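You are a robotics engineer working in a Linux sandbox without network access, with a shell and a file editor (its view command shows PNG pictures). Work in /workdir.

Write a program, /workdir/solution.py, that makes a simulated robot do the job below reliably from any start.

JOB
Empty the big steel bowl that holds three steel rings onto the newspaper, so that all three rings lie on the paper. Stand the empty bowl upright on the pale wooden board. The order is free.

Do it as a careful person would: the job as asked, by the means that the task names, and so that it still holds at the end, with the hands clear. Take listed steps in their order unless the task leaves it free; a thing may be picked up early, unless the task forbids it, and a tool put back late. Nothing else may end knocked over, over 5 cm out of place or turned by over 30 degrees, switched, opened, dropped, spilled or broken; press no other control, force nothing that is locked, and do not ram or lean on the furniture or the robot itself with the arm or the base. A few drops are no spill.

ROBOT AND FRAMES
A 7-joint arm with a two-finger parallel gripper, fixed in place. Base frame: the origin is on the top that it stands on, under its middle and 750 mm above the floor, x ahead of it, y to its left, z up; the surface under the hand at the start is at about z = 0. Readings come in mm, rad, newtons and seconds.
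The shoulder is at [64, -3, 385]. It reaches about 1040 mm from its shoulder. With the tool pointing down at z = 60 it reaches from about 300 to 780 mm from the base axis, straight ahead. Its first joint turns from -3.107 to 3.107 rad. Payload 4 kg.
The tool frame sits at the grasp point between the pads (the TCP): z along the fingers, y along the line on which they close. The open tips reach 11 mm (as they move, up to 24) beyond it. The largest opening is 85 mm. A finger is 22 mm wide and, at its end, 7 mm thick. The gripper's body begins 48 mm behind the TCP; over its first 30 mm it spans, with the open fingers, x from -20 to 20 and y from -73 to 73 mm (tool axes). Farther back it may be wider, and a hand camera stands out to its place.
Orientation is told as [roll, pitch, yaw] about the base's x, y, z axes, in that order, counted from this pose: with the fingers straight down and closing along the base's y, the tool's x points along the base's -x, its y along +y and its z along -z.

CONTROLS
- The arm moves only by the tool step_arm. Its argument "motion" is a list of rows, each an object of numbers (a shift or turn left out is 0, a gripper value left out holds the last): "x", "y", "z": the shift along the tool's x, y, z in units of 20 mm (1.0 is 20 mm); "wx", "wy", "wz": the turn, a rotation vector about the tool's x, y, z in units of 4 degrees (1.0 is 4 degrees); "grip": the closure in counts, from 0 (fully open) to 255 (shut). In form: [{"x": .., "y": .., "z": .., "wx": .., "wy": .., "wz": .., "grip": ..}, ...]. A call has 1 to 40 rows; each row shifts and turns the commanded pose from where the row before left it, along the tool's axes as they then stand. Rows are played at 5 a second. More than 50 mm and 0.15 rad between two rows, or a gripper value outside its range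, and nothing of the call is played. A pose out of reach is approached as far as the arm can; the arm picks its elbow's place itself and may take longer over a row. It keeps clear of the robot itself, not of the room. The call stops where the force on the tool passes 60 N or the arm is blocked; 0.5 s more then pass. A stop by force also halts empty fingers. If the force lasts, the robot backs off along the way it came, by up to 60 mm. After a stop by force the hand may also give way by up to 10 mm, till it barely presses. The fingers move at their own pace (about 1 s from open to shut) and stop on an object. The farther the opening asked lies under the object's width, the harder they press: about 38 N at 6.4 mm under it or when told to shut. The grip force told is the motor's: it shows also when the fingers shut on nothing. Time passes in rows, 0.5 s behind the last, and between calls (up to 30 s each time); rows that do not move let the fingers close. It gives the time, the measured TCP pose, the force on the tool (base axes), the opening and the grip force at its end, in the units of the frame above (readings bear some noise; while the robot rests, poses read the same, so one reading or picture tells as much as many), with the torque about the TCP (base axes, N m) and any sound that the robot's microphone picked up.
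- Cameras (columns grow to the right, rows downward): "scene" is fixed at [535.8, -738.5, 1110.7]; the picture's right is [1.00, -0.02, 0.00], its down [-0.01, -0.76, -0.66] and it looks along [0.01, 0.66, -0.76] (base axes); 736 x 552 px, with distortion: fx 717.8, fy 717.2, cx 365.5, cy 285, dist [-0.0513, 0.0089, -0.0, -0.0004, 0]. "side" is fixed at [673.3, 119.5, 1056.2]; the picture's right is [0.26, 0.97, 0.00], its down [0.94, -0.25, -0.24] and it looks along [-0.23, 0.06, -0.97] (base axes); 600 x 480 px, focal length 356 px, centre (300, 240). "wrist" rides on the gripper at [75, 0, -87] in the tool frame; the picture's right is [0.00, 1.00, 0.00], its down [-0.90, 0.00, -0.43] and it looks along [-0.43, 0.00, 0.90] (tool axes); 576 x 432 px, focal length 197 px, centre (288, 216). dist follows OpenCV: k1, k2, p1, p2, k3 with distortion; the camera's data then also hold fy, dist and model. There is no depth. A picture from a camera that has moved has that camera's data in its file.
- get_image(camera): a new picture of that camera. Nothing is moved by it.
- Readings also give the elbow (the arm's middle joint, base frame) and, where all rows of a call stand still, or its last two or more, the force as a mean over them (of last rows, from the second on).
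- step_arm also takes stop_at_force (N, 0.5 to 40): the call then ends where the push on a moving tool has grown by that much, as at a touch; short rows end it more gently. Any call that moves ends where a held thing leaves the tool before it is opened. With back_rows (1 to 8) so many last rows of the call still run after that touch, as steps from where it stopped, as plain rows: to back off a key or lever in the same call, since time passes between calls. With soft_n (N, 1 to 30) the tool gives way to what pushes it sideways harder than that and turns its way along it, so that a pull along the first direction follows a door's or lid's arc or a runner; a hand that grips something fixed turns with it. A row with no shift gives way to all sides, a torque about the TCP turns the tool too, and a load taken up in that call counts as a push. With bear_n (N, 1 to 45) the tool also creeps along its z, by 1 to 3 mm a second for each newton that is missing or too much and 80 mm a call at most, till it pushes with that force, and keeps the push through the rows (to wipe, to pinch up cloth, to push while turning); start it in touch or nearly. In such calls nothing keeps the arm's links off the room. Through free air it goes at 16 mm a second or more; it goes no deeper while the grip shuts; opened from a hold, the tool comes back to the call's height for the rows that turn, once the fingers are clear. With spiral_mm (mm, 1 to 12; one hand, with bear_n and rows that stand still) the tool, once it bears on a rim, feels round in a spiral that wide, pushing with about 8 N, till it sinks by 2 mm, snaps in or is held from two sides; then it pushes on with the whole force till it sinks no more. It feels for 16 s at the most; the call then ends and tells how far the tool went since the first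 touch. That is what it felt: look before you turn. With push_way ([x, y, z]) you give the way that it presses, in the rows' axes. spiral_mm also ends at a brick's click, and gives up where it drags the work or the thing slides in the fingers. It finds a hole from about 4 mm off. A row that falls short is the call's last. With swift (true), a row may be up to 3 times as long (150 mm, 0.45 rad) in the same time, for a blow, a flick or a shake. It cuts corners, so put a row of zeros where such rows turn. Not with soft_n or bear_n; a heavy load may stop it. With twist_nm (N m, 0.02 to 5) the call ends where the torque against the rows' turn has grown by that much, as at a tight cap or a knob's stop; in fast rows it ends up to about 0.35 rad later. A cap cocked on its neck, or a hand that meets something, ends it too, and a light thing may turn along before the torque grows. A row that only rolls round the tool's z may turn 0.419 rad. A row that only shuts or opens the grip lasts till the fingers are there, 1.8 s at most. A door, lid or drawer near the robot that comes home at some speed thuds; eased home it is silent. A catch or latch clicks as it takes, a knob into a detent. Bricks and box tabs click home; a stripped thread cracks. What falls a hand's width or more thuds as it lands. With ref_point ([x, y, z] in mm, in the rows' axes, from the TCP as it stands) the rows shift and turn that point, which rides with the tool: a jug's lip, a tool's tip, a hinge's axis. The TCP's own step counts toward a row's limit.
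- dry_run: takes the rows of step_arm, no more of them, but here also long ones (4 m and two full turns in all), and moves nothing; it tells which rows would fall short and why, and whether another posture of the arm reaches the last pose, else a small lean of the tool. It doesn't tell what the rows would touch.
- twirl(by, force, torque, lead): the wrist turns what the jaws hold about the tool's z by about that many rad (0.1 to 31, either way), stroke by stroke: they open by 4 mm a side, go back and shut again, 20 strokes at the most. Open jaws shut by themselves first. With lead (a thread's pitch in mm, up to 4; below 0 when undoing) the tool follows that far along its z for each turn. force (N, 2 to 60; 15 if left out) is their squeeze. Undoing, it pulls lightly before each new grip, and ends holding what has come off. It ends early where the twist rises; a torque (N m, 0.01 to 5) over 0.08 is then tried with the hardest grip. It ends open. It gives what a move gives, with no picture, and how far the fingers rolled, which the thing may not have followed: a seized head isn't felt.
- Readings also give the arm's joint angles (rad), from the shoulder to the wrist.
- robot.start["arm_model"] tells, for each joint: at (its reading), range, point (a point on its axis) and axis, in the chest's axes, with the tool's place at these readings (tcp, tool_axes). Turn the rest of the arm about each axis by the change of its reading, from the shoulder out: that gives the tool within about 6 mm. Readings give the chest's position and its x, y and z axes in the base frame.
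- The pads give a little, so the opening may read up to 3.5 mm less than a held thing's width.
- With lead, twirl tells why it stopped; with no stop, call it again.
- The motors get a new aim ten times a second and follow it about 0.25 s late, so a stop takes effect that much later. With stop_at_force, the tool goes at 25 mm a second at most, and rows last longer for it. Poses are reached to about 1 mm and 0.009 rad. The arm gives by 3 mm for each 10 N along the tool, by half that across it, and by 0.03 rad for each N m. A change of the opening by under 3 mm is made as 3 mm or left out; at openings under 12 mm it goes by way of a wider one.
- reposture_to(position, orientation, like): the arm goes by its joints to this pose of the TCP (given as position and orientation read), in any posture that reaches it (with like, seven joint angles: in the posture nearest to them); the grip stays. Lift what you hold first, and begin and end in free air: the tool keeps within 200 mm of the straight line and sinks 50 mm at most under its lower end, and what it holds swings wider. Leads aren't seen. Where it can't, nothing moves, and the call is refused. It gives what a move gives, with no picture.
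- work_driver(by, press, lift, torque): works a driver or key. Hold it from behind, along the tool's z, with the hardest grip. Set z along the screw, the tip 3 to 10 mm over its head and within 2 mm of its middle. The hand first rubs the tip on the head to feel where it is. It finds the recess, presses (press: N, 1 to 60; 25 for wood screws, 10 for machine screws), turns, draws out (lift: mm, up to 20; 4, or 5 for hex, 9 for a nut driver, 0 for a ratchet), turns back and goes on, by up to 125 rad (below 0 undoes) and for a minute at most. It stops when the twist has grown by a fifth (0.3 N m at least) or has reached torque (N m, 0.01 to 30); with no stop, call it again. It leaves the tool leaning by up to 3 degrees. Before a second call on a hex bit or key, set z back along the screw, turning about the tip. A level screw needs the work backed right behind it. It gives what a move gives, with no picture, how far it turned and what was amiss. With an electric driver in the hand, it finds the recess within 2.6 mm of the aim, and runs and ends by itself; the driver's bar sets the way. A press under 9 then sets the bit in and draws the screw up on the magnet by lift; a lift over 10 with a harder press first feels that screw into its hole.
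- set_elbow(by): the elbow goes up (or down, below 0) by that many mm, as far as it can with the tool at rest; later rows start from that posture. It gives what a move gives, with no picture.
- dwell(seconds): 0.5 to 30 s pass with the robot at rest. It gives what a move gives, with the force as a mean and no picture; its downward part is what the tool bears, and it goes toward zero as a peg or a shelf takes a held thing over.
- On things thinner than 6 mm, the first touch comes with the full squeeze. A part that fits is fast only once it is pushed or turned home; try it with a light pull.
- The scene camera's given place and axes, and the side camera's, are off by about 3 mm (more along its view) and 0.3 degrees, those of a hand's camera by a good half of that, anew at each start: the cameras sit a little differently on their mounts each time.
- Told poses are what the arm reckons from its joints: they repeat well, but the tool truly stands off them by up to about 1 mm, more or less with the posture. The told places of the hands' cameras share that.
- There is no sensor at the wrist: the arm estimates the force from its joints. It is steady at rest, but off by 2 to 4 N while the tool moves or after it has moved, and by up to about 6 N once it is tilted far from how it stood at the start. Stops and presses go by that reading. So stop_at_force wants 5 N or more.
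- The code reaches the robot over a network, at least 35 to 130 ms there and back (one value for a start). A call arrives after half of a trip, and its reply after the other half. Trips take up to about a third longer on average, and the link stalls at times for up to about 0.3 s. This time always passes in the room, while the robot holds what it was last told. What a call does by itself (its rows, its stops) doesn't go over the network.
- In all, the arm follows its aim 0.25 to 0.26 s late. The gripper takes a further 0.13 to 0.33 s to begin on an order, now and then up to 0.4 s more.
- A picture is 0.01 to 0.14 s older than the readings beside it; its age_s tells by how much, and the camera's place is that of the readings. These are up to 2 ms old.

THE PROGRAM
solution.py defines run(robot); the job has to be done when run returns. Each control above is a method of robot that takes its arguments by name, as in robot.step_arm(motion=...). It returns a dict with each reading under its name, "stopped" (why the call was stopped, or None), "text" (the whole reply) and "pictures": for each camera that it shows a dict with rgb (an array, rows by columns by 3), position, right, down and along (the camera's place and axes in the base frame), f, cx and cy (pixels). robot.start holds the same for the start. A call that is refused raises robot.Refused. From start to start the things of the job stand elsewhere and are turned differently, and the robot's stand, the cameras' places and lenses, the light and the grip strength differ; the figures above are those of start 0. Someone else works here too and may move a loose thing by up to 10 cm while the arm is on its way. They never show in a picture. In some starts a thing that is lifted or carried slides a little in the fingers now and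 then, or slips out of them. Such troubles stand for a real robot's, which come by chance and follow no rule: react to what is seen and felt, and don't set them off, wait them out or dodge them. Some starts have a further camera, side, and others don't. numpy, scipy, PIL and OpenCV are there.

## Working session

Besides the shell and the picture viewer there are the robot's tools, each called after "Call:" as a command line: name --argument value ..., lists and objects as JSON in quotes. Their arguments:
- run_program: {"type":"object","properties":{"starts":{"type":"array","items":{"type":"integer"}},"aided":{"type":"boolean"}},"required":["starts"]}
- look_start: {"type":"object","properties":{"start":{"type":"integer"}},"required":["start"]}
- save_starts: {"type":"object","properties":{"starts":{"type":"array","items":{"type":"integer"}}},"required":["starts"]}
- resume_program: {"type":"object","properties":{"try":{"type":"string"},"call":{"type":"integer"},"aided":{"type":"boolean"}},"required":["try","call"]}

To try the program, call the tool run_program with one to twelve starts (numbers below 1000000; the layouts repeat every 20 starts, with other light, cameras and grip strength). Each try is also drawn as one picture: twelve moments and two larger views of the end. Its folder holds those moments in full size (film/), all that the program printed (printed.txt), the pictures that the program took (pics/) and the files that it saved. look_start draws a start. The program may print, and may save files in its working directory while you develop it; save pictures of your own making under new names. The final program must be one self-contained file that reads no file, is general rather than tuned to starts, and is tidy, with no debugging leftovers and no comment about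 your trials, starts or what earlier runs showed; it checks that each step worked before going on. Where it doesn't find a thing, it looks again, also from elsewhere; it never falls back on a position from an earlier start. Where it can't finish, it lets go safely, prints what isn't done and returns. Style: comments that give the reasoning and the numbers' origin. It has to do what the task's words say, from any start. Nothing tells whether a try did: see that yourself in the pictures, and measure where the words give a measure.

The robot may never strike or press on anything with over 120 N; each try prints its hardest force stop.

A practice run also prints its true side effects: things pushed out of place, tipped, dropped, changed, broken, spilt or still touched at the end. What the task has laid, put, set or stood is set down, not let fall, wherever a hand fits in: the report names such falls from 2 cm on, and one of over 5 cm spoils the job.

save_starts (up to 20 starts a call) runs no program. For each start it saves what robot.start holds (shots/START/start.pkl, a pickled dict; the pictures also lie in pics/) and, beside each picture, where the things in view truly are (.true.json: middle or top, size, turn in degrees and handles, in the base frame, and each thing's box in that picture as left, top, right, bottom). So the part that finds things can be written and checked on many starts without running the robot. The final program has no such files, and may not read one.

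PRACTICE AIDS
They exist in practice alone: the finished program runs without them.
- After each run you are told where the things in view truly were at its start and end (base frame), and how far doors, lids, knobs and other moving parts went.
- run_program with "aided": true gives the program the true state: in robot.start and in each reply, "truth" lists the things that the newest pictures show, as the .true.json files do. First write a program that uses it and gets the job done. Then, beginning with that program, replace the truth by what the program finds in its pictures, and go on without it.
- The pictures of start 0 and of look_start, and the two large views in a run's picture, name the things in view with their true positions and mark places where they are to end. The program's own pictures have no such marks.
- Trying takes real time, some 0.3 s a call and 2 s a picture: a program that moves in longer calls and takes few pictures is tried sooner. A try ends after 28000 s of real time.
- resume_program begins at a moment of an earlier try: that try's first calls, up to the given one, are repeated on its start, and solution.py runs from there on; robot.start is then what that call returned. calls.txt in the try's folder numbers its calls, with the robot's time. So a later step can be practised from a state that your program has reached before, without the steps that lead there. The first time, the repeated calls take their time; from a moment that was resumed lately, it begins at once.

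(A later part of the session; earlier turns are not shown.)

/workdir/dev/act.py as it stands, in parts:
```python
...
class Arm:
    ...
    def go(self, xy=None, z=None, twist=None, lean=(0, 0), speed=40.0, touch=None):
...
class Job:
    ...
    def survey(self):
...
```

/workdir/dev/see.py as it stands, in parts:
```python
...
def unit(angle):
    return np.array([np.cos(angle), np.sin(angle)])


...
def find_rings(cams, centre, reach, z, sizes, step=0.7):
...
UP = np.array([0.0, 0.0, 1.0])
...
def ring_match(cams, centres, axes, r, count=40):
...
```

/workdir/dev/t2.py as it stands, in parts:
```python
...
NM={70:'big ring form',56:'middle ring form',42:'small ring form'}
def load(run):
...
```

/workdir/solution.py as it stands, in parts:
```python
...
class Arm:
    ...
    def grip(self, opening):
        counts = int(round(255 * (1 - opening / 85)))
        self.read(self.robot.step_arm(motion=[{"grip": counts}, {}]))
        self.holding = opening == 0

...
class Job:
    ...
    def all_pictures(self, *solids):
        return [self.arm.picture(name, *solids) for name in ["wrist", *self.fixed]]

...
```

```bash
cd /workdir && cat dev/act.py && cat dev/wrap.py && cat sh.sh && cat dev/t1.py dev/t2.py dev/geo.py
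```

```text
Pose = namedtuple("Pose", "xyz heading lean")
LOW = 105.0


class Trouble(Exception):
    pass


def wrap(angle):
    return (angle + np.pi) % (2 * np.pi) - np.pi


def bearing(xy):
    return np.arctan2(xy[1], xy[0])


def distance(a, b):
    return float(np.linalg.norm(np.asarray(a)[:2] - np.asarray(b)[:2]))


def tipping(lean):
    return Rotation.from_rotvec([-lean[1], lean[0], 0]).as_matrix()


def tool_axes(heading, lean):
    c, s = unit(heading)
    return tipping(lean) @ np.array([[c, s, 0], [s, -c, 0], [0, 0, -1]])


def ball(centre, radius):
    ways = np.array([w for w in itertools.product((-1, 0, 1), repeat=3) if any(w)], float)
    return centre + radius * ways / np.linalg.norm(ways, axis=1, keepdims=True)


def drum(xy, radius, low, high):
    return np.array([[*(xy + radius * unit(a)), z] for a in np.arange(0, 6.3, 0.2) for z in (low, high)])


class Arm:
    def __init__(self, robot):
        self.robot = robot
        self.holding = False
        self.read(robot.start)
        self.aim = self.measured()

    def read(self, reply):
        self.reply = reply
        self.xyz = np.array(reply["position"], float)
        self.axes = Rotation.from_euler("xyz", reply["orientation"]).as_matrix() @ np.diag([-1, 1, -1])
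        self.opening = reply["opening"]

    def measured(self):
        up = -self.axes[:, 2]
        lean = up[:2] / np.sinc(np.arccos(min(up[2], 1.0)) / np.pi)
        heading = bearing((tipping(lean).T @ self.axes)[:, 0])
        planar = bearing(self.xyz) + self.reply["joint angles"][6]
        return Pose(self.xyz, planar + wrap(heading - planar), lean)

    @property
    def twist(self):
        return self.aim.heading - bearing(self.aim.xyz)

    def go(self, xy=None, z=None, twist=None, lean=(0, 0), speed=40.0, touch=None):
        start = self.aim
        xyz = np.append(start.xyz[:2] if xy is None else xy, start.xyz[2] if z is None else z)
        goal = Pose(xyz, bearing(xyz) + (self.twist if twist is None else twist), np.array(lean, float))
        turn = abs(goal.heading - start.heading) + np.linalg.norm(goal.lean - start.lean)
        length = max(np.linalg.norm(goal.xyz - start.xyz) / speed, turn / 0.13, 1)
        t = np.linspace(0, 1, int(np.ceil(length * (1 if touch else 1.5))) + 1)
        shares = t if touch else t * t * (3 - 2 * t)
        poses = [Pose(*(a + (b - a) * s for a, b in zip(start, goal))) for s in shares]
        rows = []
        for a, b in zip(poses, poses[1:]):
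            back = tool_axes(a.heading, a.lean).T
            shift = back @ (b.xyz - a.xyz) / 20
            spin = Rotation.from_matrix(back @ tool_axes(b.heading, b.lean)).as_rotvec() / np.radians(4)
            rows.append(dict(zip(("x", "y", "z", "wx", "wy", "wz"), map(float, [*shift, *spin]))))
        options = {"stop_at_force": touch} if touch else {}
        for first in range(0, len(rows), 40):
            self.read(self.robot.step_arm(motion=rows[first:first + 40], **options))
            if self.reply["stopped"]:
                break
        arrived = not self.reply["stopped"] and np.linalg.norm(self.xyz - goal.xyz) < 6
        self.aim = goal if arrived and self.holding else self.measured()
        return arrived

    def straighten(self, twist):
        q = self.reply["joint angles"]
        out = bearing(self.xyz)
        self.read(self.robot.reposture_to(position=self.xyz.tolist(),
                                          orientation=[0.0, 0.0, float(wrap(out + twist + np.pi))],
                                          like=[float(out), q[1], 0.0, q[3], 0.0, q[5], float(twist)]))
        self.aim = self.measured()

    def grip(self, opening):
        counts = int(round(255 * (1 - opening / 85)))
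        self.read(self.robot.step_arm(motion=[{"grip": counts}, {}]))
        self.holding = opening == 0

    def picture(self, name, *solids):
        return self.masked(self.robot.get_image(camera=name)["pictures"][name], name, *solids)

    def masked(self, cam, name, *solids):
        solids = [*solids, *hand_solids(self.xyz, self.axes, self.opening)]
        if name != "wrist":
            joints = [self.xyz - 100 * self.axes[:, 2], self.xyz - 310 * self.axes[:, 2],
                      np.array(self.reply["elbow"]), np.array([64.0, 0, 385])]
            solids += [np.vstack([ball(a, 55), ball(b, 55)]) for a, b in zip(joints, joints[1:])]
            solids.append(ball(self.xyz + self.axes @ [70, 0, -115], 50))
        return hide(cam, *solids)


def corners(rect):
    along, across = unit(rect.angle), unit(rect.angle + np.pi / 2)
    return [rect.xy + (i * rect.size[0] * along + j * rect.size[1] * across) / 2 for i in (-1, 1) for j in (-1, 1)]


def inset(rect, xy):
    rel = xy - rect.xy
    return min(rect.size[0] / 2 - abs(rel @ unit(rect.angle)), rect.size[1] / 2 - abs(rel @ unit(rect.angle + np.pi / 2)))


def show(name, thing):
    print("  saw", name, np.round(thing.xy, 1), np.round(thing[1], 2), "score %.2f" % thing.score)


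class Job:
    def __init__(self, robot):
        self.arm = Arm(robot)
        self.fixed = [name for name in robot.start["pictures"] if name != "wrist"]
        self.first = [self.arm.masked(cam, name) for name, cam in robot.start["pictures"].items()]
        self.laid = {}

    def all_pictures(self, *solids):
        return [self.arm.picture(name, *solids) for name in ["wrist", *self.fixed]]

    def survey(self):
        arm = self.arm
        cams = self.first
        self.paper = find_rect(cams, PAPER_SIZE, 0, False)
        self.board = find_rect(cams, BOARD_SIZE, BOARD_H, True)
        self.bowl = max((b for cam in cams for b in scout_bowls(cam)), key=lambda b: b.score)
        show("paper", self.paper), show("board", self.board), show("bowl", self.bowl)
        self.side = np.sign(wrap(bearing(self.paper.xy) - bearing(self.board.xy)))
        arm.go(self.paper.xy, 250)
        arm.straighten(self.side * np.pi / 2)
        self.paper = find_rect([arm.picture("wrist")], PAPER_SIZE, 0, False, self.paper.xy, 350)
        show("paper", self.paper)

    def look_at_board(self):
        arm = self.arm
        arm.go(self.board.xy - 110 * unit(bearing(self.board.xy)), 190, self.side * 1.2)
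        self.board = find_rect([arm.picture("wrist")], BOARD_SIZE, BOARD_H, True, self.board.xy, 300)
        show("board", self.board)

    def bowl_place(self):
        across = unit(self.board.angle + np.pi / 2)
        return self.board.xy - 8 * np.sign(across @ self.board.xy) * across

    def carry_bowl(self):
        arm = self.arm
        twist = self.side * np.pi / 2
        for _ in range(4):
            out = unit(bearing(self.bowl.xy))
            hold = self.bowl.xy - 95 * out
            lean = -np.radians(5) * out
            arm.go(hold + 60 * lean, self.bowl.z + 55, twist, lean)
            was, self.bowl = self.bowl, find_rim(arm.picture("wrist"), self.bowl.xy, 130)
            show("bowl", self.bowl)
            if distance(was.xy, self.bowl.xy) < 15:
                break
        hold = self.bowl.xy - 95 * out
        arm.grip(28)
        arm.go(hold + 40 * lean, self.bowl.z + 35, twist, lean)
        z = self.bowl.z - 5
        arm.go(hold, z, twist, lean, speed=5, touch=10)
        arm.grip(0)
        base = z - (self.bowl.z - BOWL_H)
        arm.go(z=base + 30, lean=lean, speed=12)
        cams = self.all_pictures(drum(self.bowl.xy, 103, 28, 92))
        show("board", find_rect(cams, BOARD_SIZE, BOARD_H, True, self.board.xy, 300))
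        place = self.bowl_place()
        out = unit(bearing(place))
        lean = -np.radians(5) * out
        arm.go(place - 95 * out, lean=lean, speed=25)
        cams = self.all_pictures(drum(place, 103, 28, 92))
        show("board", find_rect(cams, BOARD_SIZE, BOARD_H, True, self.board.xy, 300))
        arm.go(z=base + BOARD_H - 3, lean=lean, speed=3, touch=8)
        arm.grip(28)
        arm.go(arm.xyz[:2] + 45 * lean, LOW + 5, lean=lean, speed=20)
        self.bowl = Circle(place, BOWL_H + BOARD_H, BOWL_R, 0)

    def look_into_bowl(self):
        arm = self.arm
        out = bearing(self.bowl.xy)
        twist = self.side * 1.15
        arm.grip(85)
        arm.go(self.bowl.xy - 40 * unit(out + twist) - 25 * unit(out), LOW, twist)
        cam = arm.picture("wrist")
        self.bowl = find_rim(cam, self.bowl.xy, 130)
        show("bowl", self.bowl)
        show("board", find_rect([hide(cam, drum(self.bowl.xy, 103, 12, 72))], BOARD_SIZE, BOARD_H, True, self.board.xy, 300))
        sizes = [d for d in RING_DS if d not in self.laid]
        if not sizes:
            return []
        rings = find_rings([cam], self.bowl.xy, 92, self.bowl.z - BOWL_H + BOWL_FLOOR + RING_H, sizes)
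        for ring in rings:
            show("ring %d" % (2 * ring.r), ring)
        return rings

    def plan_pinch(self, rings):
        known = [(0, 0), *corners(self.paper), *corners(self.board), *drum(self.bowl.xy, 99, 0, 0)[:, :2]]
        hull = cv2.convexHull(np.array(known, np.float32))
        best = None
        for ring, twist, sign in itertools.product(rings, self.side * np.arange(0.9, 2.65, 0.1), (-1, 1)):
            ahead = unit(bearing(ring.xy) + twist)
            out = sign * np.array([-ahead[1], ahead[0]])
            xy = ring.xy + (ring.r - 1.5) * out
            finger = np.array([xy + a * ahead + b * out for a in (-11, 0, 11) for b in (2, 10, 18)])
            links = np.array([xy + a * ahead + b * out for a in (-14, 14) for b in (-42, 42)])
            room = [86 - np.linalg.norm(finger - self.bowl.xy, axis=1).max(),
                    94 - np.linalg.norm(links - self.bowl.xy, axis=1).max()]
            room += [np.linalg.norm(finger - other.xy, axis=1).min() - other.r for other in rings if other is not ring]
            over = -min(cv2.pointPolygonTest(hull, tuple(xy + 105 * ahead + b * out), True) for b in (-30, 30))
            worth = min(*room, 14) - max(over, 0) - abs(abs(twist) - 1.6) - np.linalg.norm(xy) / 50
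            if best is None or worth > best[0]:
                best = (worth, ring, twist, out, min(room))
        print("  plan", best)
        return best[1:4]

    def free_spot(self, ring):
        away = bearing(self.paper.xy - self.bowl.xy)
        spots = [self.paper.xy + 55 * unit(away + a) for a in np.radians(np.arange(0, 360, 10))]
        return max(spots, key=lambda xy: min([30] + [distance(xy, o.xy) - o.r - ring.r for o in self.laid.values()]))

    def move_ring(self, rings):
        arm = self.arm
        ring, twist, out = self.plan_pinch(rings)
        d = 2 * ring.r
        arm.grip(20)
        heading = bearing(ring.xy) + twist
        entry = self.bowl.xy - 25 * unit(bearing(self.bowl.xy))
        arm.go(entry, LOW, heading - bearing(entry))
        xy = ring.xy + (ring.r - 1.5) * out
        arm.go(xy, ring.z + 36, heading - bearing(xy), speed=20)
        ring, = find_rings([arm.picture("wrist")], ring.xy, ring.r + 10, ring.z, [d])
        show("ring %d" % d, ring)
        xy = ring.xy + (ring.r - 1.5) * out
        arm.go(xy, ring.z + 30, heading - bearing(xy))
        arm.go(xy, ring.z + 5, heading - bearing(xy), speed=5, touch=8)
        arm.grip(0)
        hang = arm.xyz[2] - (ring.z - RING_H)
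        offset = arm.axes.T @ np.append(ring.xy - arm.xyz[:2], 0)
        arm.go(z=ring.z + 10 + hang, speed=15)
        self.check_held(d, offset, hang)
        arm.go(entry - (ring.xy - xy), self.bowl.z + 14 + hang, speed=20)
        spot = self.free_spot(ring)
        way = (spot - self.bowl.xy) / distance(spot, self.bowl.xy)
        arm.go(self.bowl.xy + 190 * way, speed=30)
        twist = self.side * 2.2
        xy = spot - (tool_axes(bearing(spot) + twist, (0, 0)) @ offset)[:2]
        arm.go(z=38 + hang, speed=30)
        arm.go(xy, twist=twist, speed=30)
        cams = self.all_pictures()
        show("paper", find_rect(cams, PAPER_SIZE, 0, False, self.paper.xy, 350))
        self.check_held(d, offset, hang)
        arm.go(z=hang - 2, speed=3, touch=6)
        arm.grip(20)
        arm.go(z=130, speed=25)
        ring, = find_rings([arm.picture("wrist")], spot, ring.r + 25, RING_H + 1, [d])
        show("laid %d" % d, ring)
        self.laid[d] = ring

    def check_held(self, d, offset, hang):
        arm = self.arm
        cam = arm.picture("wrist")
        ring, = find_rings([cam], (arm.xyz + arm.axes @ offset)[:2], d / 2 + 8, arm.xyz[2] - hang + RING_H, [d])
        show("held %d opening %.1f" % (d, arm.opening), ring)

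    def work(self):
        self.survey()
        self.look_at_board()
        self.carry_bowl()
        for _ in range(4):
            rings = self.look_into_bowl()
            if not rings:
                break
            self.move_ring(rings)
        self.arm.go(self.paper.xy, 200)
        self.all_pictures()


def run(robot):
    Job(robot).work()


# ---- practice-only logging wrapper ----
import pickle as _pk
_run = run
class _Spy:
    def __init__(s, robot):
        s._r = robot; s.start = robot.start; s.Refused = robot.Refused; s.n = 0; s.log = []; s.last = {}
        s.note('start', {}, robot.start)
    def note(s, name, kw, o):
        kw = dict(kw); m = kw.pop('motion', None)
        if m: kw['rows'] = len(m); kw['g'] = m[0].get('grip')
        if name != 'get_image':
            print('#%d %s %s t=%.1f p=%s o=%s F=%s T=%s op=%.1f/%.0f q=%s %s' % (s.n, name, {k: v for k, v in kw.items() if v is not None}, o['clock'], o['position'], o['orientation'], o['contact_force'], o['torque'], o['opening'], o['grip_force'], np.round(o['joint angles'], 1).tolist(), ('STOP ' + o['stopped']) if o['stopped'] else ''), ' '.join(l for l in o['text'].split('\n') if 'sound' in l or 'hear' in l or 'micro' in l))
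        else: print('#%d image %s' % (s.n, kw['camera']))
        for t in o.get('truth') or []:
            if any(k in t['name'] for k in ('ring form', 'big steel', 'drying', 'newsp')):
                key = t['name'] + ('T' if 'top' in t else ''); v = (t.get('centre', t.get('top')), t.get('tilt'))
                if key not in s.last or np.abs(np.subtract(v[0], s.last[key][0])).max() > 1.5 or abs((v[1] or 0) - (s.last[key][1] or 0)) > 1:
                    print('      TRUE', t['name'], *v); s.last[key] = v
        if o.get('pictures'):
            s.log.append((s.n, dict(o)))
    def __getattr__(s, name):
        def call(**kw):
            s.n += 1
            o = getattr(s._r, name)(**kw); s.note(name, kw, o); return o
        return call
def run(robot):
    spy = _Spy(robot)
    try: _run(spy)
    finally: _pk.dump(spy.log, open('log.pkl', 'wb'))
#!/bin/bash
# usage: sh.sh rundir from to
f=$1/trace.txt; [ -f $f ] || f=$1/printed.txt
awk -v a=$2 -v b=$3 '/^#/{n=substr($1,2)+0} n>=a&&n<=b' $f | sed -E "s/ T=\[[^]]*\]//; s/ o=\[[^]]*\]//; s/step_arm //; s/ q=\[[^]]*\]//; s/stop_at_force/sf/; s/'//g; s/\.0([],])/\1/g" | grep -v "image\|plan\|reposture" | cut -c1-${4:-170}
import sys,time;sys.path.insert(0,'/workdir/dev')
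from geo import start,truth
from see import *
from motion import Rof
np.set_printoptions(precision=2,suppress=True,linewidth=170)
for s in range(int(sys.argv[1]),int(sys.argv[2])):
    st=start(s);T=truth(s);P=st['pictures']
    w=hide(P['wrist'],*hand_solids(np.array(st['position']),Rof(st['orientation']),st['opening']))
    t=time.time();o=f'{s:2d}'
    for nm,size,z,wood in (('board',BOARD_SIZE,12,True),('paper',PAPER_SIZE,0,False)):
        r=find_rect([P['scene'],w],size,z,wood)
        o+=f' {nm} e={np.linalg.norm(r.xy-T[nm][0]):4.0f} a={(np.degrees(r.angle-T[nm][1])+90)%180-90:4.0f} s={r.score:.2f}'
    c=bowl_candidates(P['scene'])
    good=[x for x in c if np.linalg.norm(x[0]-T['bowl'])<20];bad=[x for x in c if np.linalg.norm(x[0]-T['bowl'])>=20]
    f=lambda x:f'e={np.linalg.norm(x[0]-T["bowl"]):.0f} rim {x[1]:.2f} rings {np.array(x[2])}'
    k=lambda x:x[1]+np.mean(x[2])
    print(o,'| good',f(max(good,key=k)) if good else None,'| bad',f(max(bad,key=k)),'%.1fs'%(time.time()-t),flush=True)
import sys,time,glob,pickle;sys.path.insert(0,'/workdir/dev')
from see import *
from motion import Rof
import re
np.set_printoptions(precision=1,suppress=True,linewidth=170)
NM={70:'big ring form',56:'middle ring form',42:'small ring form'}
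def load(run):
    L=pickle.load(open(run+'/log.pkl','rb'));P={}
    f=run+'/trace.txt'
    import os
    for l in open(f if os.path.exists(f) else run+'/printed.txt'):
        m=re.match(r'#(\d+) .* p=(\[.*?\]) o=(\[.*?\]) .* op=([\d.]+)',l)
        if m: P[int(m[1])]=(np.array(eval(m[2])),Rof(eval(m[3])),float(m[4]))
    out={}
    for n,o in L:
        if 'wrist' in o['pictures']:
            k=max(i for i in P if i<=n)
            out[n]=(hide(o['pictures']['wrist'],*hand_solids(*P[k])),{t['name']:t for t in o.get('truth') or [] if 'top' not in t},P[k])
    return out
if __name__=='__main__':
  for run in sorted(glob.glob('/workdir/runs/00[78]*')):
    D=load(run);print(run)
    for n in (7,25):
        c,T,_=D[n];b=T['big steel bowl'];z0=b['foot_top_z'][1];o=''
        for dz in (-4,-2,0,2):
            v=TopView(c,b['centre'][:2],120,z0+dz,1.0);rs=np.arange(94,101,0.5);S=circle_scores([v],rs);i=np.argmax([s.max() for s in S]);(xy,s),=peaks(S[i],v,1,1)
            o+=f' | dz{dz} r{rs[i]} e{xy-b["centre"][:2]} {s:.2f}'
        print(n,o)
    for ns in ((25,),(25,29),(99,)):
        cams=[D[n][0] for n in ns];T=D[ns[0]][1];o=''
        for d in NM:
            t=np.array(T[NM[d]]['centre']);t0=time.time()
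            f=refine_ring(cams,Ring(t,UP,d/2,0),(2,2,0),0,5);g=refine_ring(cams,f,(5,5,6),0.25)
            o+=f' | {d} flat e{(f.centre-t)[:2]} {f.score:.2f} free e{g.centre-t} {np.degrees(np.arccos(g.axis[2])):.0f}deg {g.score:.2f}'
        print(ns,o,'%.1fs'%(time.time()-t0))
import numpy as np,cv2,pickle
def proj(c,P):
    P=np.asarray(P,float)-c['position']
    z=P@c['along'];x=P@c['right']/z;y=P@c['down']/z
    d=c.get('dist')
    if d is not None:
        k1,k2,p1,p2,k3=d;r2=x*x+y*y;s=1+k1*r2+k2*r2**2+k3*r2**3
        x,y=x*s+2*p1*x*y+p2*(r2+2*x*x),y*s+p1*(r2+2*y*y)+2*p2*x*y
    return np.stack([c['cx']+c['f']*x,c['cy']+c.get('fy',c['f'])*y],-1),z
def start(s): return pickle.load(open(f'/workdir/shots/{s}/start.pkl','rb'))
def ortho(c,centre,half,z,mm,img=None):
    g=np.arange(-half,half+mm/2,mm)
    X,Y=np.meshgrid(centre[0]+g,centre[1]+g)
    uv,d=proj(c,np.stack([X,Y,np.full_like(X,z)],-1))
    uv[d<20]=-100
    return cv2.remap(c['rgb'] if img is None else img,uv[...,0].astype('f4'),uv[...,1].astype('f4'),cv2.INTER_CUBIC)
import json
def truth(s):
    T={}
    for c in ('scene','wrist','side'):
        try: t=json.load(open(f'/workdir/shots/{s}/pics/000_{c}.true.json'))
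        except: continue
        for x in t['things']:
            if 'top' in x: T['board']=(np.array(x['top'][:2]),np.radians(x['yaw']))
            else: T[x['name']]=x
    n=T['newspaper sheet'];c=np.array(n['own_corners'])
    T['paper']=(np.array(n['centre'][:2]),np.arctan2(*(c[1]-c[0])[1::-1]))
    T['bowl']=np.array(T['big steel bowl']['centre'][:2])
    return T
```

View /workdir/start0/pics/000_scene.png

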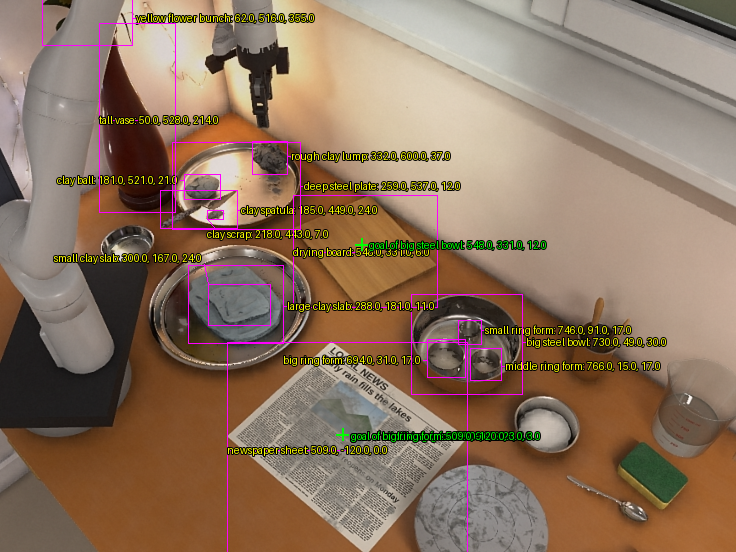

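```bash
cd /workdir && ls runs/008_start16 runs/008_start16/film | head -40 && ./sh.sh runs/008_start3 0 60
```

```text
runs/008_start16:
calls.txt
film
film.png
log.pkl
pics
printed.txt
solution.py

runs/008_start16/film:
00_0s.png
01_22s.png
02_35s.png
03_47s.png
04_58s.png
05_72s.png
06_87s.png
07_102s.png
08_116s.png
09_130s.png
10_152s.png
11_153s.png
#0 start {} t=0.0 p=[453.4, 299.4, 251.3] F=[0, 0, 0] op=85.2/0  
      TRUE small ring form [733, 41, 17] 0
      TRUE newspaper sheet [474, -85, 0] None
      TRUE middle ring form [682, 99, 17] 0
      TRUE big ring form [753, 117, 17] 0
      TRUE big steel bowl [728, 85, 30] 0
      TRUE drying board [576, 332, 12] None
      TRUE drying board [576, 332, 6] 0
  saw paper [475. -80.] 2.41 score 0.92
  saw board [570. 330.] 2.39 score 0.48
  saw bowl [730.  85.] 60.0 score 0.75
#1 {rows: 15} t=5.9 p=[475.3, -81.1, 251] F=[0.5, 2.2, 0.4] op=85.2/0  
  saw paper [475. -86.] 2.41 score 0.95
#4 {rows: 14} t=22.2 p=[474.5, 274.9, 190.6] F=[0.2, -1.3, 0.5] op=85.2/0  
  saw board [576. 333.] 2.39 score 0.46
#6 {rows: 11} t=25.2 p=[630.1, 72.8, 114.8] F=[0.2, 1.1, 0.2] op=85.2/0  
  saw bowl [728.8  81.4] 60.0 score 0.90
#8 {rows: 2, g: 171} t=27.5 p=[629.9, 73.1, 114.6] F=[0.3, 1.1, 0.2] op=28.5/0  
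#9 {rows: 2} t=28.5 p=[630.1, 70.2, 94.5] F=[1.3, 1, 1.3] op=28.5/0  
#10 {sf: 10, rows: 8} t=30.7 p=[634.2, 70.7, 54.1] F=[0.6, 0.7, 1.6] op=28.5/0  
#11 {rows: 2, g: 255} t=32.5 p=[634.2, 70.6, 54.2] F=[1.5, 0.2, 1.6] op=5.2/31  
      TRUE small ring form [731, 32, 17] 0
      TRUE middle ring form [684, 95, 17] 0
      TRUE big ring form [758, 105, 17] 0
      TRUE big steel bowl [730, 78, 30] 0
#12 {rows: 4} t=33.9 p=[634.8, 70.6, 85.8] F=[0, 1, -3.6] op=5.2/31  
      TRUE small ring form [731, 32, 47] 1
      TRUE middle ring form [685, 95, 48] 1
      TRUE big ring form [758, 105, 47] 1
      TRUE big steel bowl [730, 78, 61] 1
  saw board [567. 327.] 2.32 score 0.40
#16 {rows: 16} t=38.2 p=[488, 280, 85.6] F=[1.5, -0.1, -2.2] op=5.2/31  
      TRUE small ring form [592, 283, 47] 1
      TRUE middle ring form [524, 323, 47] 1
      TRUE big ring form [588, 361, 47] 1
      TRUE big steel bowl [573, 325, 60] 1
  saw board [567. 330.] 2.41 score 0.40
#20 {sf: 8, rows: 7} t=40.7 p=[488.5, 280.1, 66.1] F=[0.9, 1.8, 2.4] op=5.2/31  
      TRUE small ring form [593, 283, 29] 0
      TRUE middle ring form [525, 323, 29] 0
      TRUE big ring form [588, 361, 29] 0
      TRUE big steel bowl [573, 325, 42] 0
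#21 {rows: 2, g: 171} t=42.7 p=[488.3, 280.3, 66.3] F=[0.1, 0.5, -0.1] op=28.0/0  
#22 {rows: 4} t=44.1 p=[485, 277.9, 111.1] F=[1.8, 0.8, -1.6] op=28.0/0  
#23 {rows: 2, g: 0} t=46.0 p=[485.1, 278.2, 110] F=[1.5, 1, -1] op=85.2/0  
#24 {rows: 7} t=47.9 p=[516.2, 338.9, 104.3] F=[0.4, -0.6, 0.6] op=85.2/0  
  saw bowl [574.1 323.5] 72.0 score 0.63
  saw board [654.  48.] 2.95 score 0.01
  saw ring 70 [588.8 361.3] 41.0 score 0.79
  saw ring 56 [525.1 323.5] 41.0 score 0.81
  saw ring 42 [592.3 282.9] 41.0 score 0.78
#26 {rows: 2, g: 195} t=50.4 p=[516.3, 338.5, 104.4] F=[0.6, -0.7, 0.6] op=20.0/0  
#27 {rows: 10} t=53.0 p=[552.6, 310.4, 105.4] F=[-0.1, 0.9, -0.5] op=20.0/0  
#28 {rows: 4} t=54.4 p=[573.4, 278.7, 76.5] F=[-0.1, 1.5, 0.6] op=20.0/0  
  saw ring 42 [593.  282.2] 41.0 score 0.73
#30 {rows: 2} t=55.5 p=[574.1, 278.2, 70.5] F=[0.5, 0.2, 1.4] op=20.0/0  
#31 {sf: 8, rows: 5} t=57.1 p=[573.6, 278, 46.5] F=[0.5, -0.2, 0.9] op=20.0/0  
#32 {rows: 2, g: 255} t=58.7 p=[573.5, 278.1, 46.8] F=[0.5, -0.2, 1] op=5.5/31  
      TRUE small ring form [591, 282, 29] 0
#33 {rows: 4} t=60.1 p=[574.2, 278.3, 82.5] F=[0.6, 0.9, -1.3] op=5.5/31  
      TRUE small ring form [591, 282, 64] 0
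  saw held 42 opening 5.5 [593.7 280.4] 76.7 score 0.28
#35 {rows: 5} t=61.9 p=[533.4, 307.3, 117.1] F=[1.3, -0.6, -0.4] op=5.5/31  
      TRUE small ring form [550, 312, 99] 0
#36 {rows: 9} t=64.2 p=[530.5, 138.1, 116.8] F=[1, 1.1, -0.5] op=5.5/31  
      TRUE small ring form [548, 139, 99] 0
#37 {rows: 3} t=65.5 p=[529.6, 138.7, 68.5] F=[1.9, 0.2, 0.9] op=5.5/31  
      TRUE small ring form [547, 139, 50] 0
#38 {rows: 14} t=68.9 p=[452.6, -124.4, 68.7] F=[0.9, 2, 0.1] op=5.5/30  
      TRUE small ring form [464, -138, 51] 0
  saw paper [472. -83.] 2.41 score 0.87
  saw held 42 opening 5.5 [ 463.5 -139.4] 62.9 score 0.23
#43 {sf: 6, rows: 14} t=73.2 p=[453.3, -123.7, 30.8] F=[0.9, 0.2, 1.4] op=5.5/31 STOP stopped in row 14: the force on the tool changed by as much as was asked; the comman
      TRUE small ring form [464, -138, 13] 0
#44 {rows: 2, g: 195} t=74.6 p=[453.3, -123.7, 30.7] F=[1, -0.1, 0.5] op=20.0/0  
#45 {rows: 6} t=76.4 p=[452.6, -124, 129.9] F=[0.4, 0.1, -1.3] op=20.0/0  
  saw laid 42 [ 462.8 -138.8] 26.0 score 0.76
#47 {rows: 2, g: 0} t=78.6 p=[453.1, -124.3, 130.1] F=[1, 0, -1.3] op=85.2/0  
#48 {rows: 22} t=83.5 p=[520.1, 335.4, 103.9] F=[0, -1.3, 0.7] op=85.2/0  
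  saw bowl [574.1 323.5] 72.0 score 0.62
  saw board [657.  51.] 2.97 score 0.01
  saw ring 70 [588.8 362. ] 41.0 score 0.76
  saw ring 56 [525.1 322.8] 41.0 score 0.80
#50 {rows: 2, g: 195} t=86.0 p=[520.3, 335.1, 104.3] F=[0, -1.3, 0.8] op=20.0/0  
#51 {rows: 18} t=90.2 p=[552.2, 311.2, 105.1] F=[1.2, -0.3, 0] op=20.0/0  
#52 {rows: 3} t=91.4 p=[549, 310.5, 77.8] F=[1, -0.8, -0.1] op=20.0/0  
  saw ring 56 [526.5 321.4] 41.0 score 0.73
#54 {rows: 2} t=92.5 p=[550.6, 309, 70.2] F=[0.2, 0.9, 0.2] op=20.0/0  
#55 {sf: 8, rows: 5} t=94.1 p=[549.9, 309.2, 46.5] F=[0.7, -0.5, 1.3] op=20.0/0  
#56 {rows: 2, g: 255} t=95.8 p=[549.4, 309.6, 46.9] F=[0.3, -0.1, 0.2] op=4.8/31  
      TRUE middle ring form [527, 322, 29] 0
#57 {rows: 4} t=97.2 p=[550, 309.3, 82.5] F=[-0.4, 0.8, -1.3] op=4.8/30  
      TRUE middle ring form [527, 322, 65] 0
  saw held 56 opening 4.8 [527.1 321.1] 76.6 score 0.42
#59 {rows: 4} t=98.7 p=[575.8, 299.2, 117.5] F=[0.6, 0.8, -0.9] op=4.8/30  
      TRUE middle ring form [554, 312, 100] 0
#60 {rows: 9} t=101.1 p=[553.4, 135.4, 119.1] F=[1, 0.5, -1.2] op=4.8/30  
      TRUE middle ring form [535, 153, 100] 0
```

```bash
cd /workdir && cat > dev/t3.py <<'EOF'
import sys;sys.path.insert(0,'/workdir/dev')
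from t2 import *
for run in sorted(glob.glob('/workdir/runs/00[78]*')):
    D=load(run);print(run)
    last={}
    for n,(c,T,P) in D.items():
        last.update(T)
        if n==0: continue
        if abs(P[0][2]-105)<3 and P[2]>80:
            b=np.array(last['big steel bowl']['centre'][:2]);reach=92;z=41;tag='bowl'
        elif abs(P[0][2]-130)<3 or abs(P[0][2]-200)<3:
            b=np.array(last['newspaper sheet']['centre'][:2]);reach=200;z=26;tag='paper%d'%P[0][2]
        else: continue
        o=f'{n} {tag}'
        for d in NM:
            r,=find_rings([c],b,reach,z,[d])
            t=np.array(last[NM[d]]['centre']);pres=np.linalg.norm(t[:2]-b)<reach
            m=ring_match([c],np.array([[*r.xy,z-12.5]]),UP[None],d/2)[0]
            o+=f' | {d} {"IN " if pres else "out"} {r.score:.2f} m{m:.2f}'+(f' e{np.linalg.norm(r.xy-t[:2]):.0f}' if pres else '')
        print(o)
EOF
python3 dev/t3.py
```

```text
/workdir/runs/007_start1
25 bowl | 70 IN  0.82 m0.79 e4 | 56 IN  0.94 m0.88 e4 | 42 IN  0.76 m0.68 e74
46 paper130 | 70 out 0.33 m0.31 | 56 IN  0.72 m0.68 e1 | 42 out 0.43 m0.37
49 bowl | 70 IN  0.87 m0.81 e4 | 56 out 0.64 m0.54 | 42 IN  0.72 m0.68 e4
70 paper128 | 70 IN  0.59 m0.55 e1 | 56 IN  0.69 m0.67 e2 | 42 out 0.42 m0.43
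73 bowl | 70 out 0.36 m0.34 | 56 out 0.48 m0.39 | 42 IN  0.73 m0.73 e4
94 paper129 | 70 IN  0.59 m0.58 e3 | 56 IN  0.64 m0.56 e3 | 42 IN  0.73 m0.70 e1
97 bowl | 70 out 0.29 m0.29 | 56 out 0.24 m0.25 | 42 out 0.24 m0.25
99 paper200 | 70 IN  0.67 m0.60 e3 | 56 IN  0.66 m0.69 e3 | 42 IN  0.57 m0.59 e3
/workdir/runs/008_start16
25 bowl | 70 IN  0.79 m0.80 e1 | 56 IN  0.83 m0.75 e2 | 42 IN  0.76 m0.69 e0
46 paper130 | 70 out 0.31 m0.26 | 56 out 0.31 m0.31 | 42 IN  0.67 m0.61 e1
49 bowl | 70 IN  0.74 m0.76 e2 | 56 IN  0.79 m0.70 e2 | 42 out 0.42 m0.39
70 paper130 | 70 out 0.34 m0.25 | 56 IN  0.56 m0.54 e2 | 42 IN  0.73 m0.66 e1
73 bowl | 70 IN  0.72 m0.76 e1 | 56 out 0.61 m0.62 | 42 out 0.38 m0.34
94 paper130 | 70 IN  0.60 m0.58 e1 | 56 IN  0.68 m0.56 e1 | 42 IN  0.74 m0.65 e1
97 bowl | 70 out 0.33 m0.27 | 56 out 0.35 m0.25 | 42 out 0.35 m0.23
99 paper198 | 70 IN  0.46 m0.41 e4 | 56 IN  0.50 m0.35 e2 | 42 IN  0.75 m0.73 e2
/workdir/runs/008_start22
25 bowl | 70 IN  0.82 m0.80 e2 | 56 IN  0.80 m0.76 e2 | 42 IN  0.79 m0.73 e1
46 paper130 | 70 out 0.31 m0.25 | 56 IN  0.56 m0.52 e2 | 42 out 0.42 m0.35
49 bowl | 70 IN  0.87 m0.87 e2 | 56 out 0.77 m0.71 | 42 IN  0.84 m0.78 e3
70 paper130 | 70 out 0.32 m0.31 | 56 IN  0.77 m0.77 e4 | 42 IN  0.55 m0.56 e3
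73 bowl | 70 IN  0.87 m0.87 e2 | 56 out 0.77 m0.73 | 42 out 0.38 m0.35
94 paper130 | 70 IN  0.74 m0.70 e1 | 56 IN  0.68 m0.59 e2 | 42 IN  0.72 m0.68 e1
97 bowl | 70 out 0.29 m0.28 | 56 out 0.26 m0.28 | 42 out 0.22 m0.24
99 paper199 | 70 IN  0.60 m0.56 e8 | 56 IN  0.73 m0.76 e4 | 42 IN  0.55 m0.56 e1
/workdir/runs/008_start24
25 bowl | 70 IN  0.96 m0.93 e2 | 56 IN  0.83 m0.75 e1 | 42 IN  0.83 m0.74 e0
46 paper130 | 70 out 0.34 m0.21 | 56 out 0.46 m0.41 | 42 IN  0.78 m0.73 e2
49 bowl | 70 IN  0.96 m0.92 e2 | 56 IN  0.82 m0.76 e67 | 42 out 0.68 m0.63
70 paper129 | 70 IN  0.72 m0.68 e2 | 56 out 0.47 m0.45 | 42 IN  0.80 m0.79 e1
73 bowl | 70 out 0.42 m0.38 | 56 IN  0.84 m0.77 e1 | 42 out 0.70 m0.64
94 paper130 | 70 IN  0.71 m0.65 e4 | 56 IN  0.85 m0.79 e3 | 42 IN  0.82 m0.76 e3
97 bowl | 70 out 0.28 m0.27 | 56 out 0.27 m0.29 | 42 out 0.26 m0.22
99 paper201 | 70 IN  0.78 m0.69 e1 | 56 IN  0.77 m0.75 e2 | 42 IN  0.85 m0.88 e2
/workdir/runs/008_start3
25 bowl | 70 IN  0.79 m0.79 e0 | 56 IN  0.81 m0.74 e1 | 42 IN  0.78 m0.75 e0
46 paper129 | 70 out 0.31 m0.20 | 56 out 0.36 m0.40 | 42 IN  0.77 m0.71 e2
49 bowl | 70 IN  0.76 m0.80 e1 | 56 IN  0.80 m0.75 e0 | 42 out 0.55 m0.50
70 paper132 | 70 out 0.43 m0.40 | 56 IN  0.83 m0.75 e2 | 42 IN  0.89 m0.87 e1
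73 bowl | 70 IN  0.77 m0.78 e1 | 56 out 0.67 m0.69 | 42 out 0.51 m0.51
94 paper130 | 70 IN  0.84 m0.81 e2 | 56 IN  0.74 m0.71 e3 | 42 IN  0.76 m0.70 e2
97 bowl | 70 out 0.31 m0.34 | 56 out 0.25 m0.26 | 42 out 0.27 m0.29
99 paper199 | 70 IN  0.72 m0.74 e1 | 56 IN  0.82 m0.75 e0 | 42 IN  0.85 m0.86 e2
/workdir/runs/008_start39
25 bowl | 70 IN  0.80 m0.80 e1 | 56 IN  0.83 m0.74 e1 | 42 IN  0.82 m0.72 e2
46 paper130 | 70 out 0.36 m0.19 | 56 out 0.40 m0.40 | 42 IN  0.83 m0.76 e1
49 bowl | 70 IN  0.81 m0.77 e2 | 56 IN  0.90 m0.84 e2 | 42 out 0.67 m0.61
70 paper129 | 70 out 0.41 m0.40 | 56 IN  0.83 m0.75 e1 | 42 IN  0.89 m0.89 e1
73 bowl | 70 IN  0.80 m0.77 e1 | 56 out 0.73 m0.68 | 42 out 0.47 m0.45
94 paper130 | 70 IN  0.88 m0.85 e1 | 56 IN  0.74 m0.70 e2 | 42 IN  0.80 m0.72 e1
97 bowl | 70 out 0.27 m0.21 | 56 out 0.28 m0.31 | 42 out 0.29 m0.28
99 paper197 | 70 IN  0.76 m0.80 e3 | 56 IN  0.86 m0.76 e2 | 42 IN  0.82 m0.84 e3
/workdir/runs/008_start6
25 bowl | 70 IN  0.95 m0.92 e1 | 56 IN  0.83 m0.79 e4 | 42 IN  0.76 m0.72 e3
46 paper131 | 70 out 0.34 m0.29 | 56 out 0.40 m0.34 | 42 IN  0.72 m0.67 e3
49 bowl | 70 IN  0.95 m0.90 e0 | 56 IN  0.82 m0.78 e4 | 42 out 0.67 m0.62
70 paper131 | 70 out 0.41 m0.48 | 56 IN  0.78 m0.73 e3 | 42 IN  0.83 m0.87 e0
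73 bowl | 70 IN  0.96 m0.92 e1 | 56 out 0.78 m0.70 | 42 out 0.43 m0.43
94 paper130 | 70 IN  0.77 m0.76 e2 | 56 IN  0.57 m0.58 e100 | 42 IN  0.76 m0.72 e1
97 bowl | 70 out 0.30 m0.30 | 56 out 0.28 m0.31 | 42 out 0.25 m0.24
99 paper198 | 70 IN  0.75 m0.75 e0 | 56 IN  0.72 m0.67 e0 | 42 IN  0.83 m0.85 e2
```

```bash
cd /workdir && cat > dev/wrap.py <<'EOF'


# ---- practice-only logging wrapper ----
import pickle as _pk
_run = run
_out = open('trace.txt', 'w')
def _p(*a): print(*a, file=_out, flush=True)
def _fmt(x):
    if isinstance(x, dict): return ' '.join(_fmt(v) for v in x.values())
    if isinstance(x, list): return ' '.join(_fmt(v) for v in x)
    if hasattr(x, '_fields'): return '(' + ' '.join('%s' % (np.round(v, 2 if k in ('score', 'angle', 'axis', 'tilt') else 0).tolist(),) for k, v in x._asdict().items()) + ')'
    return str(x)
def _logged(name):
    f = globals()[name]
    def g(*a, **k):
        g.depth[0] += 1
        try: o = f(*a, **k)
        finally: g.depth[0] -= 1
        if not g.depth[0]: _p('  saw', name, _fmt(o))
        return o
    g.depth = _depth
    globals()[name] = g
_depth = [0]
for _n in ('find_rect', 'find_rim', 'find_rings', 'scout_bowls', 'scout_bowl'):
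    if _n in globals(): _logged(_n)
_print = print
def print(*a, **k):
    _print(*a, **k)
    if 'file' not in k: _print('  SAID', *a, file=_out)
class _Spy:
    def __init__(s, robot):
        s._r = robot; s.start = robot.start; s.Refused = robot.Refused; s.n = 0; s.log = []; s.last = {}
        s.note('start', {}, robot.start)
    def note(s, name, kw, o):
        kw = dict(kw); m = kw.pop('motion', None)
        if m: kw['rows'] = len(m); kw['g'] = m[0].get('grip')
        if name != 'get_image':
            s.now = o
            _p('#%d %s %s t=%.1f p=%s o=%s F=%s T=%s op=%.1f/%.0f q=%s %s' % (s.n, name, {k: v for k, v in kw.items() if v is not None}, o['clock'], o['position'], o['orientation'], o['contact_force'], o['torque'], o['opening'], o['grip_force'], np.round(o['joint angles'], 1).tolist(), ('STOP ' + o['stopped']) if o['stopped'] else ''), ' '.join(l for l in o['text'].split('\n') if 'sound' in l or 'hear' in l or 'micro' in l))
        else: _p('#%d image %s' % (s.n, kw['camera']))
        for t in o.get('truth') or []:
            key = t['name'] + ('T' if 'top' in t else ''); v = (t.get('centre', t.get('top')), t.get('tilt'))
            main = any(k in t['name'] for k in ('ring form', 'big steel', 'drying', 'newsp'))
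            if v[0] is None: continue
            if key not in s.last or np.abs(np.subtract(v[0], s.last[key][0])).max() > 1.5 or abs((v[1] or 0) - (s.last[key][1] or 0)) > 1:
                if main or key in s.last: _p('      TRUE', t['name'], *v)
                s.last[key] = v
        if o.get('pictures'):
            s.log.append((s.n, dict(o)))
    def __getattr__(s, name):
        def call(**kw):
            s.n += 1
            if '_meddle' in globals(): _meddle(s, name, kw)
            o = getattr(s._r, name)(**kw); s.note(name, kw, o); return o
        return call
def run(robot):
    spy = _Spy(robot)
    try: _run(spy)
    finally: _pk.dump(spy.log, open('log.pkl', 'wb'))
EOF
cp dev/act.py dev/act1.py
cat > /tmp/probe.py <<'EOF'

def show(*a): pass
def run(robot):
    j = Job(robot); j.survey(); arm = j.arm
    n = unit(np.pi/4); t = unit(3*np.pi/4)
    s = j.board.xy @ t
    for nn in (690, 660, 640, 620):
        arm.go(nn * n + s * t - 100 * n, 100, -1.6)
        arm.go(nn * n + s * t, 100, -1.6, speed=20)
        ok = arm.go(z=175, speed=2, touch=5)
        print(nn, ok, arm.xyz, arm.reply['contact_force'], (arm.reply['stopped'] or '')[:80])
        arm.go(z=100, speed=10)
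EOF
cat dev/see.py dev/act1.py /tmp/probe.py > solution.py
```

```text
(no output)
```

Call:
run_program --starts '[3]' --aided true

```text
start 3: the program ran to its end; ended at 70 s after 19 calls; force stops 0; side effects: none; picture: runs/009_start3/film.png
truly, at the start (base frame, mm): small ring form middle [733.0, 41.0, 17.0], turned -45.0 degrees; newspaper sheet middle [474.0, -85.0, 0.0], its own corners [[265.0, -78.0, 0.0], [502.0, -292.0, 1.0], [683.0, -91.0, 0.0], [445.0, 123.0, 1.0]], 100% lying open; middle ring form middle [682.0, 99.0, 17.0], turned -45.0 degrees; big ring form middle [753.0, 117.0, 17.0], turned -45.0 degrees; big steel bowl middle [728.0, 85.0, 30.0], turned -45.0 degrees; drying board top [576.0, 332.0, 12.0], turned -44.0 degrees; drying board middle [576.0, 332.0, 6.0], turned -44.0 degrees; small clay slab middle [264.0, 202.0, 24.0]; large clay slab middle [253.0, 216.0, 11.0]; wide steel plate middle [244.0, 210.0, 10.0], turned -45.0 degrees; clay scrap middle [183.0, 479.0, 7.0]; clay spatula middle [149.0, 485.0, 24.0], turned 47.0 degrees; rough clay lump middle [296.0, 636.0, 37.0]; deep steel plate middle [223.0, 572.0, 12.0], turned -45.0 degrees
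truly, at the end (base frame, mm): small ring form middle [733.0, 41.0, 17.0], turned -45.0 degrees; newspaper sheet middle [474.0, -85.0, 0.0], its own corners [[265.0, -78.0, 0.0], [502.0, -292.0, 1.0], [683.0, -91.0, 0.0], [445.0, 123.0, 1.0]], 100% lying open; middle ring form middle [682.0, 99.0, 17.0], turned -45.0 degrees; big ring form middle [753.0, 117.0, 17.0], turned -45.0 degrees; big steel bowl middle [728.0, 85.0, 30.0], turned -45.0 degrees; drying board top [576.0, 332.0, 12.0], turned -44.0 degrees; drying board middle [576.0, 332.0, 6.0], turned -44.0 degrees; small clay slab middle [264.0, 202.0, 24.0]; large clay slab middle [253.0, 216.0, 11.0]; wide steel plate middle [244.0, 210.0, 10.0], turned -45.0 degrees; rough clay lump middle [296.0, 636.0, 37.0]; clay scrap middle [183.0, 479.0, 7.0]; deep steel plate middle [223.0, 572.0, 12.0], turned -45.0 degrees; flat modelling stick middle [921.0, 70.0, 83.0], turned -45.0 degrees; clay spatula middle [149.0, 485.0, 24.0], turned 47.0 degrees; ball stylus middle [903.0, 33.0, 79.0], turned -45.0 degrees
truly, parts that move: wheel head turns from 0 (shut) to 360 (open) degrees: 0 at the start, 0 to 0 on the way, 0 at the end
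690 False [599.4 357.8 100.8] [-3.5, -2.1, 2.2] stopped in row 4: the force on the tool changed by as much as was asked; the com
660 False [576.2 338.2 139.8] [1.4, 0.3, -0.2] stopped in row 33: the arm was blocked (hand on something outside); the commande
640 True [572.8 333.  175.3] [0.5, 0.3, -0.9] 
620 True [558.7 317.9 175.8] [1.3, -0.5, -1.3]
```

```bash
cd /workdir && cat > /tmp/probe.py <<'EOF'

def show(*a): pass
def run(robot):
    j = Job(robot); j.survey(); arm = j.arm
    n = unit(np.pi/4); t = unit(3*np.pi/4)
    s = j.board.xy @ t
    arm.grip(20)
    for nn in (690, 670, 655):
        arm.go(nn * n + s * t - 100 * n, 80, -1.6)
        arm.go(nn * n + s * t, 80, -1.6, speed=20)
        o = ''
        for z in range(96, 150, 4):
            arm.holding = True
            ok = arm.go(nn * n + s * t, z, speed=4)
            f = arm.reply['contact_force']
            o += ' %d:%.0f,%.0f,F%.0f' % (z, arm.xyz[:2] @ n, arm.xyz[2], np.linalg.norm(f))
            if not ok or np.linalg.norm(f) > 7 or abs(arm.xyz[:2] @ n - nn) > 3.5: break
        print(nn, o)
        arm.go(z=80, speed=10)
EOF
cat dev/see.py dev/act1.py /tmp/probe.py > solution.py; grep -h "q=" runs/008_start*/printed.txt | sed -E 's/.*q=\[([^]]*)\].*/\1/' | awk -F, '{print $3}' | sort -n | uniq -c
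```

```text
     11  -0.3
     67  -0.2
    113  -0.1
     50  -0.0
     10  0.0
     83  0.1
     53  0.2
      2  0.3
      1  0.4
```

Call:
run_program --starts '[3]' --aided true

```text
start 3: the program ran to its end; ended at 69 s after 39 calls; force stops 0; side effects: none; picture: runs/010_start3/film.png
truly, at the start (base frame, mm): small ring form middle [733.0, 41.0, 17.0], turned -45.0 degrees; newspaper sheet middle [474.0, -85.0, 0.0], its own corners [[265.0, -78.0, 0.0], [502.0, -292.0, 1.0], [683.0, -91.0, 0.0], [445.0, 123.0, 1.0]], 100% lying open; middle ring form middle [682.0, 99.0, 17.0], turned -45.0 degrees; big ring form middle [753.0, 117.0, 17.0], turned -45.0 degrees; big steel bowl middle [728.0, 85.0, 30.0], turned -45.0 degrees; drying board top [576.0, 332.0, 12.0], turned -44.0 degrees; drying board middle [576.0, 332.0, 6.0], turned -44.0 degrees; small clay slab middle [264.0, 202.0, 24.0]; large clay slab middle [253.0, 216.0, 11.0]; wide steel plate middle [244.0, 210.0, 10.0], turned -45.0 degrees; clay scrap middle [183.0, 479.0, 7.0]; clay spatula middle [149.0, 485.0, 24.0], turned 47.0 degrees; rough clay lump middle [296.0, 636.0, 37.0]; deep steel plate middle [223.0, 572.0, 12.0], turned -45.0 degrees
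truly, at the end (base frame, mm): small ring form middle [733.0, 41.0, 17.0], turned -45.0 degrees; newspaper sheet middle [474.0, -85.0, 0.0], its own corners [[265.0, -78.0, 0.0], [502.0, -292.0, 1.0], [683.0, -91.0, 0.0], [445.0, 123.0, 1.0]], 100% lying open; middle ring form middle [682.0, 99.0, 17.0], turned -45.0 degrees; big ring form middle [753.0, 117.0, 17.0], turned -45.0 degrees; big steel bowl middle [728.0, 85.0, 30.0], turned -45.0 degrees; drying board top [576.0, 332.0, 12.0], turned -44.0 degrees; drying board middle [576.0, 332.0, 6.0], turned -44.0 degrees; small clay slab middle [264.0, 202.0, 24.0]; large clay slab middle [253.0, 216.0, 11.0]; wide steel plate middle [244.0, 210.0, 10.0], turned -45.0 degrees; rough clay lump middle [296.0, 636.0, 37.0]; clay scrap middle [183.0, 479.0, 7.0]; deep steel plate middle [223.0, 572.0, 12.0], turned -45.0 degrees; flat modelling stick middle [921.0, 70.0, 83.0], turned -45.0 degrees; ball stylus middle [903.0, 33.0, 79.0], turned -45.0 degrees
truly, parts that move: wheel head turns from 0 (shut) to 360 (open) degrees: 0 at the start, 0 to 0 on the way, 0 at the end
690  96:683,82,F15
670  96:670,96,F2 100:670,100,F2 104:670,104,F1 108:671,108,F1 112:671,112,F1 116:670,116,F1 120:670,120,F2 124:670,124,F2 128:670,128,F2 132:669,129,F2 136:667,129,F2
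655  96:655,96,F1 100:655,100,F1 104:655,104,F1 108:656,108,F1 112:655,112,F1 116:655,116,F1 120:655,120,F1 124:655,124,F1 128:655,129,F1 132:655,132,F1 136:655,136,F2 140:655,140,F1 144:655,144,F1 148:655,148,F1
```

```bash
cd /workdir && cat runs/010_start3/calls.txt | cut -c1-150 | head -14; ls runs/010_start3/film; cat > /tmp/probe.py <<'EOF'

def show(*a): pass
def run(robot):
    j = Job(robot); j.survey(); arm = j.arm
    n = unit(np.pi/4); t = unit(3*np.pi/4)
    s = j.board.xy @ t
    arm.grip(20)
    for z, deg, tw in ((80, 0, -1.6), (46, 0, -1.6), (46, 6, -1.6), (110, 6, -1.6), (46, 0, -2.4)):
        lean = -np.radians(deg) * n
        arm.go(600 * n + s * t, z, tw, lean)
        arm.go(660 * n + s * t, z, tw, lean, speed=10)
        ok = arm.go(720 * n + s * t, z, tw, lean, speed=2, touch=5)
        print(z, deg, tw, 'n=%.0f' % (arm.xyz[:2] @ n), arm.reply['contact_force'], arm.reply['torque'], (arm.reply['stopped'] or '')[:70])
        if z == 80: j.all_pictures()
        arm.go(600 * n + s * t, z, tw, lean)
EOF
cat dev/see.py dev/act1.py /tmp/probe.py > solution.py
```

```text
1 5.7 s step_arm
2 18.3 s reposture_to
3 18.4 s get_image
4 20.6 s step_arm
5 24.4 s step_arm
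6 26.6 s step_arm
7 28.6 s step_arm
8 29.6 s step_arm
9 31.2 s step_arm
10 33.2 s step_arm
11 35.0 s step_arm
12 36.0 s step_arm
13 37.0 s step_arm
14 38.0 s step_arm
00_0s.png
01_6s.png
02_18s.png
03_24s.png
04_30s.png
05_35s.png
06_40s.png
07_47s.png
08_53s.png
09_58s.png
10_64s.png
11_69s.png
```

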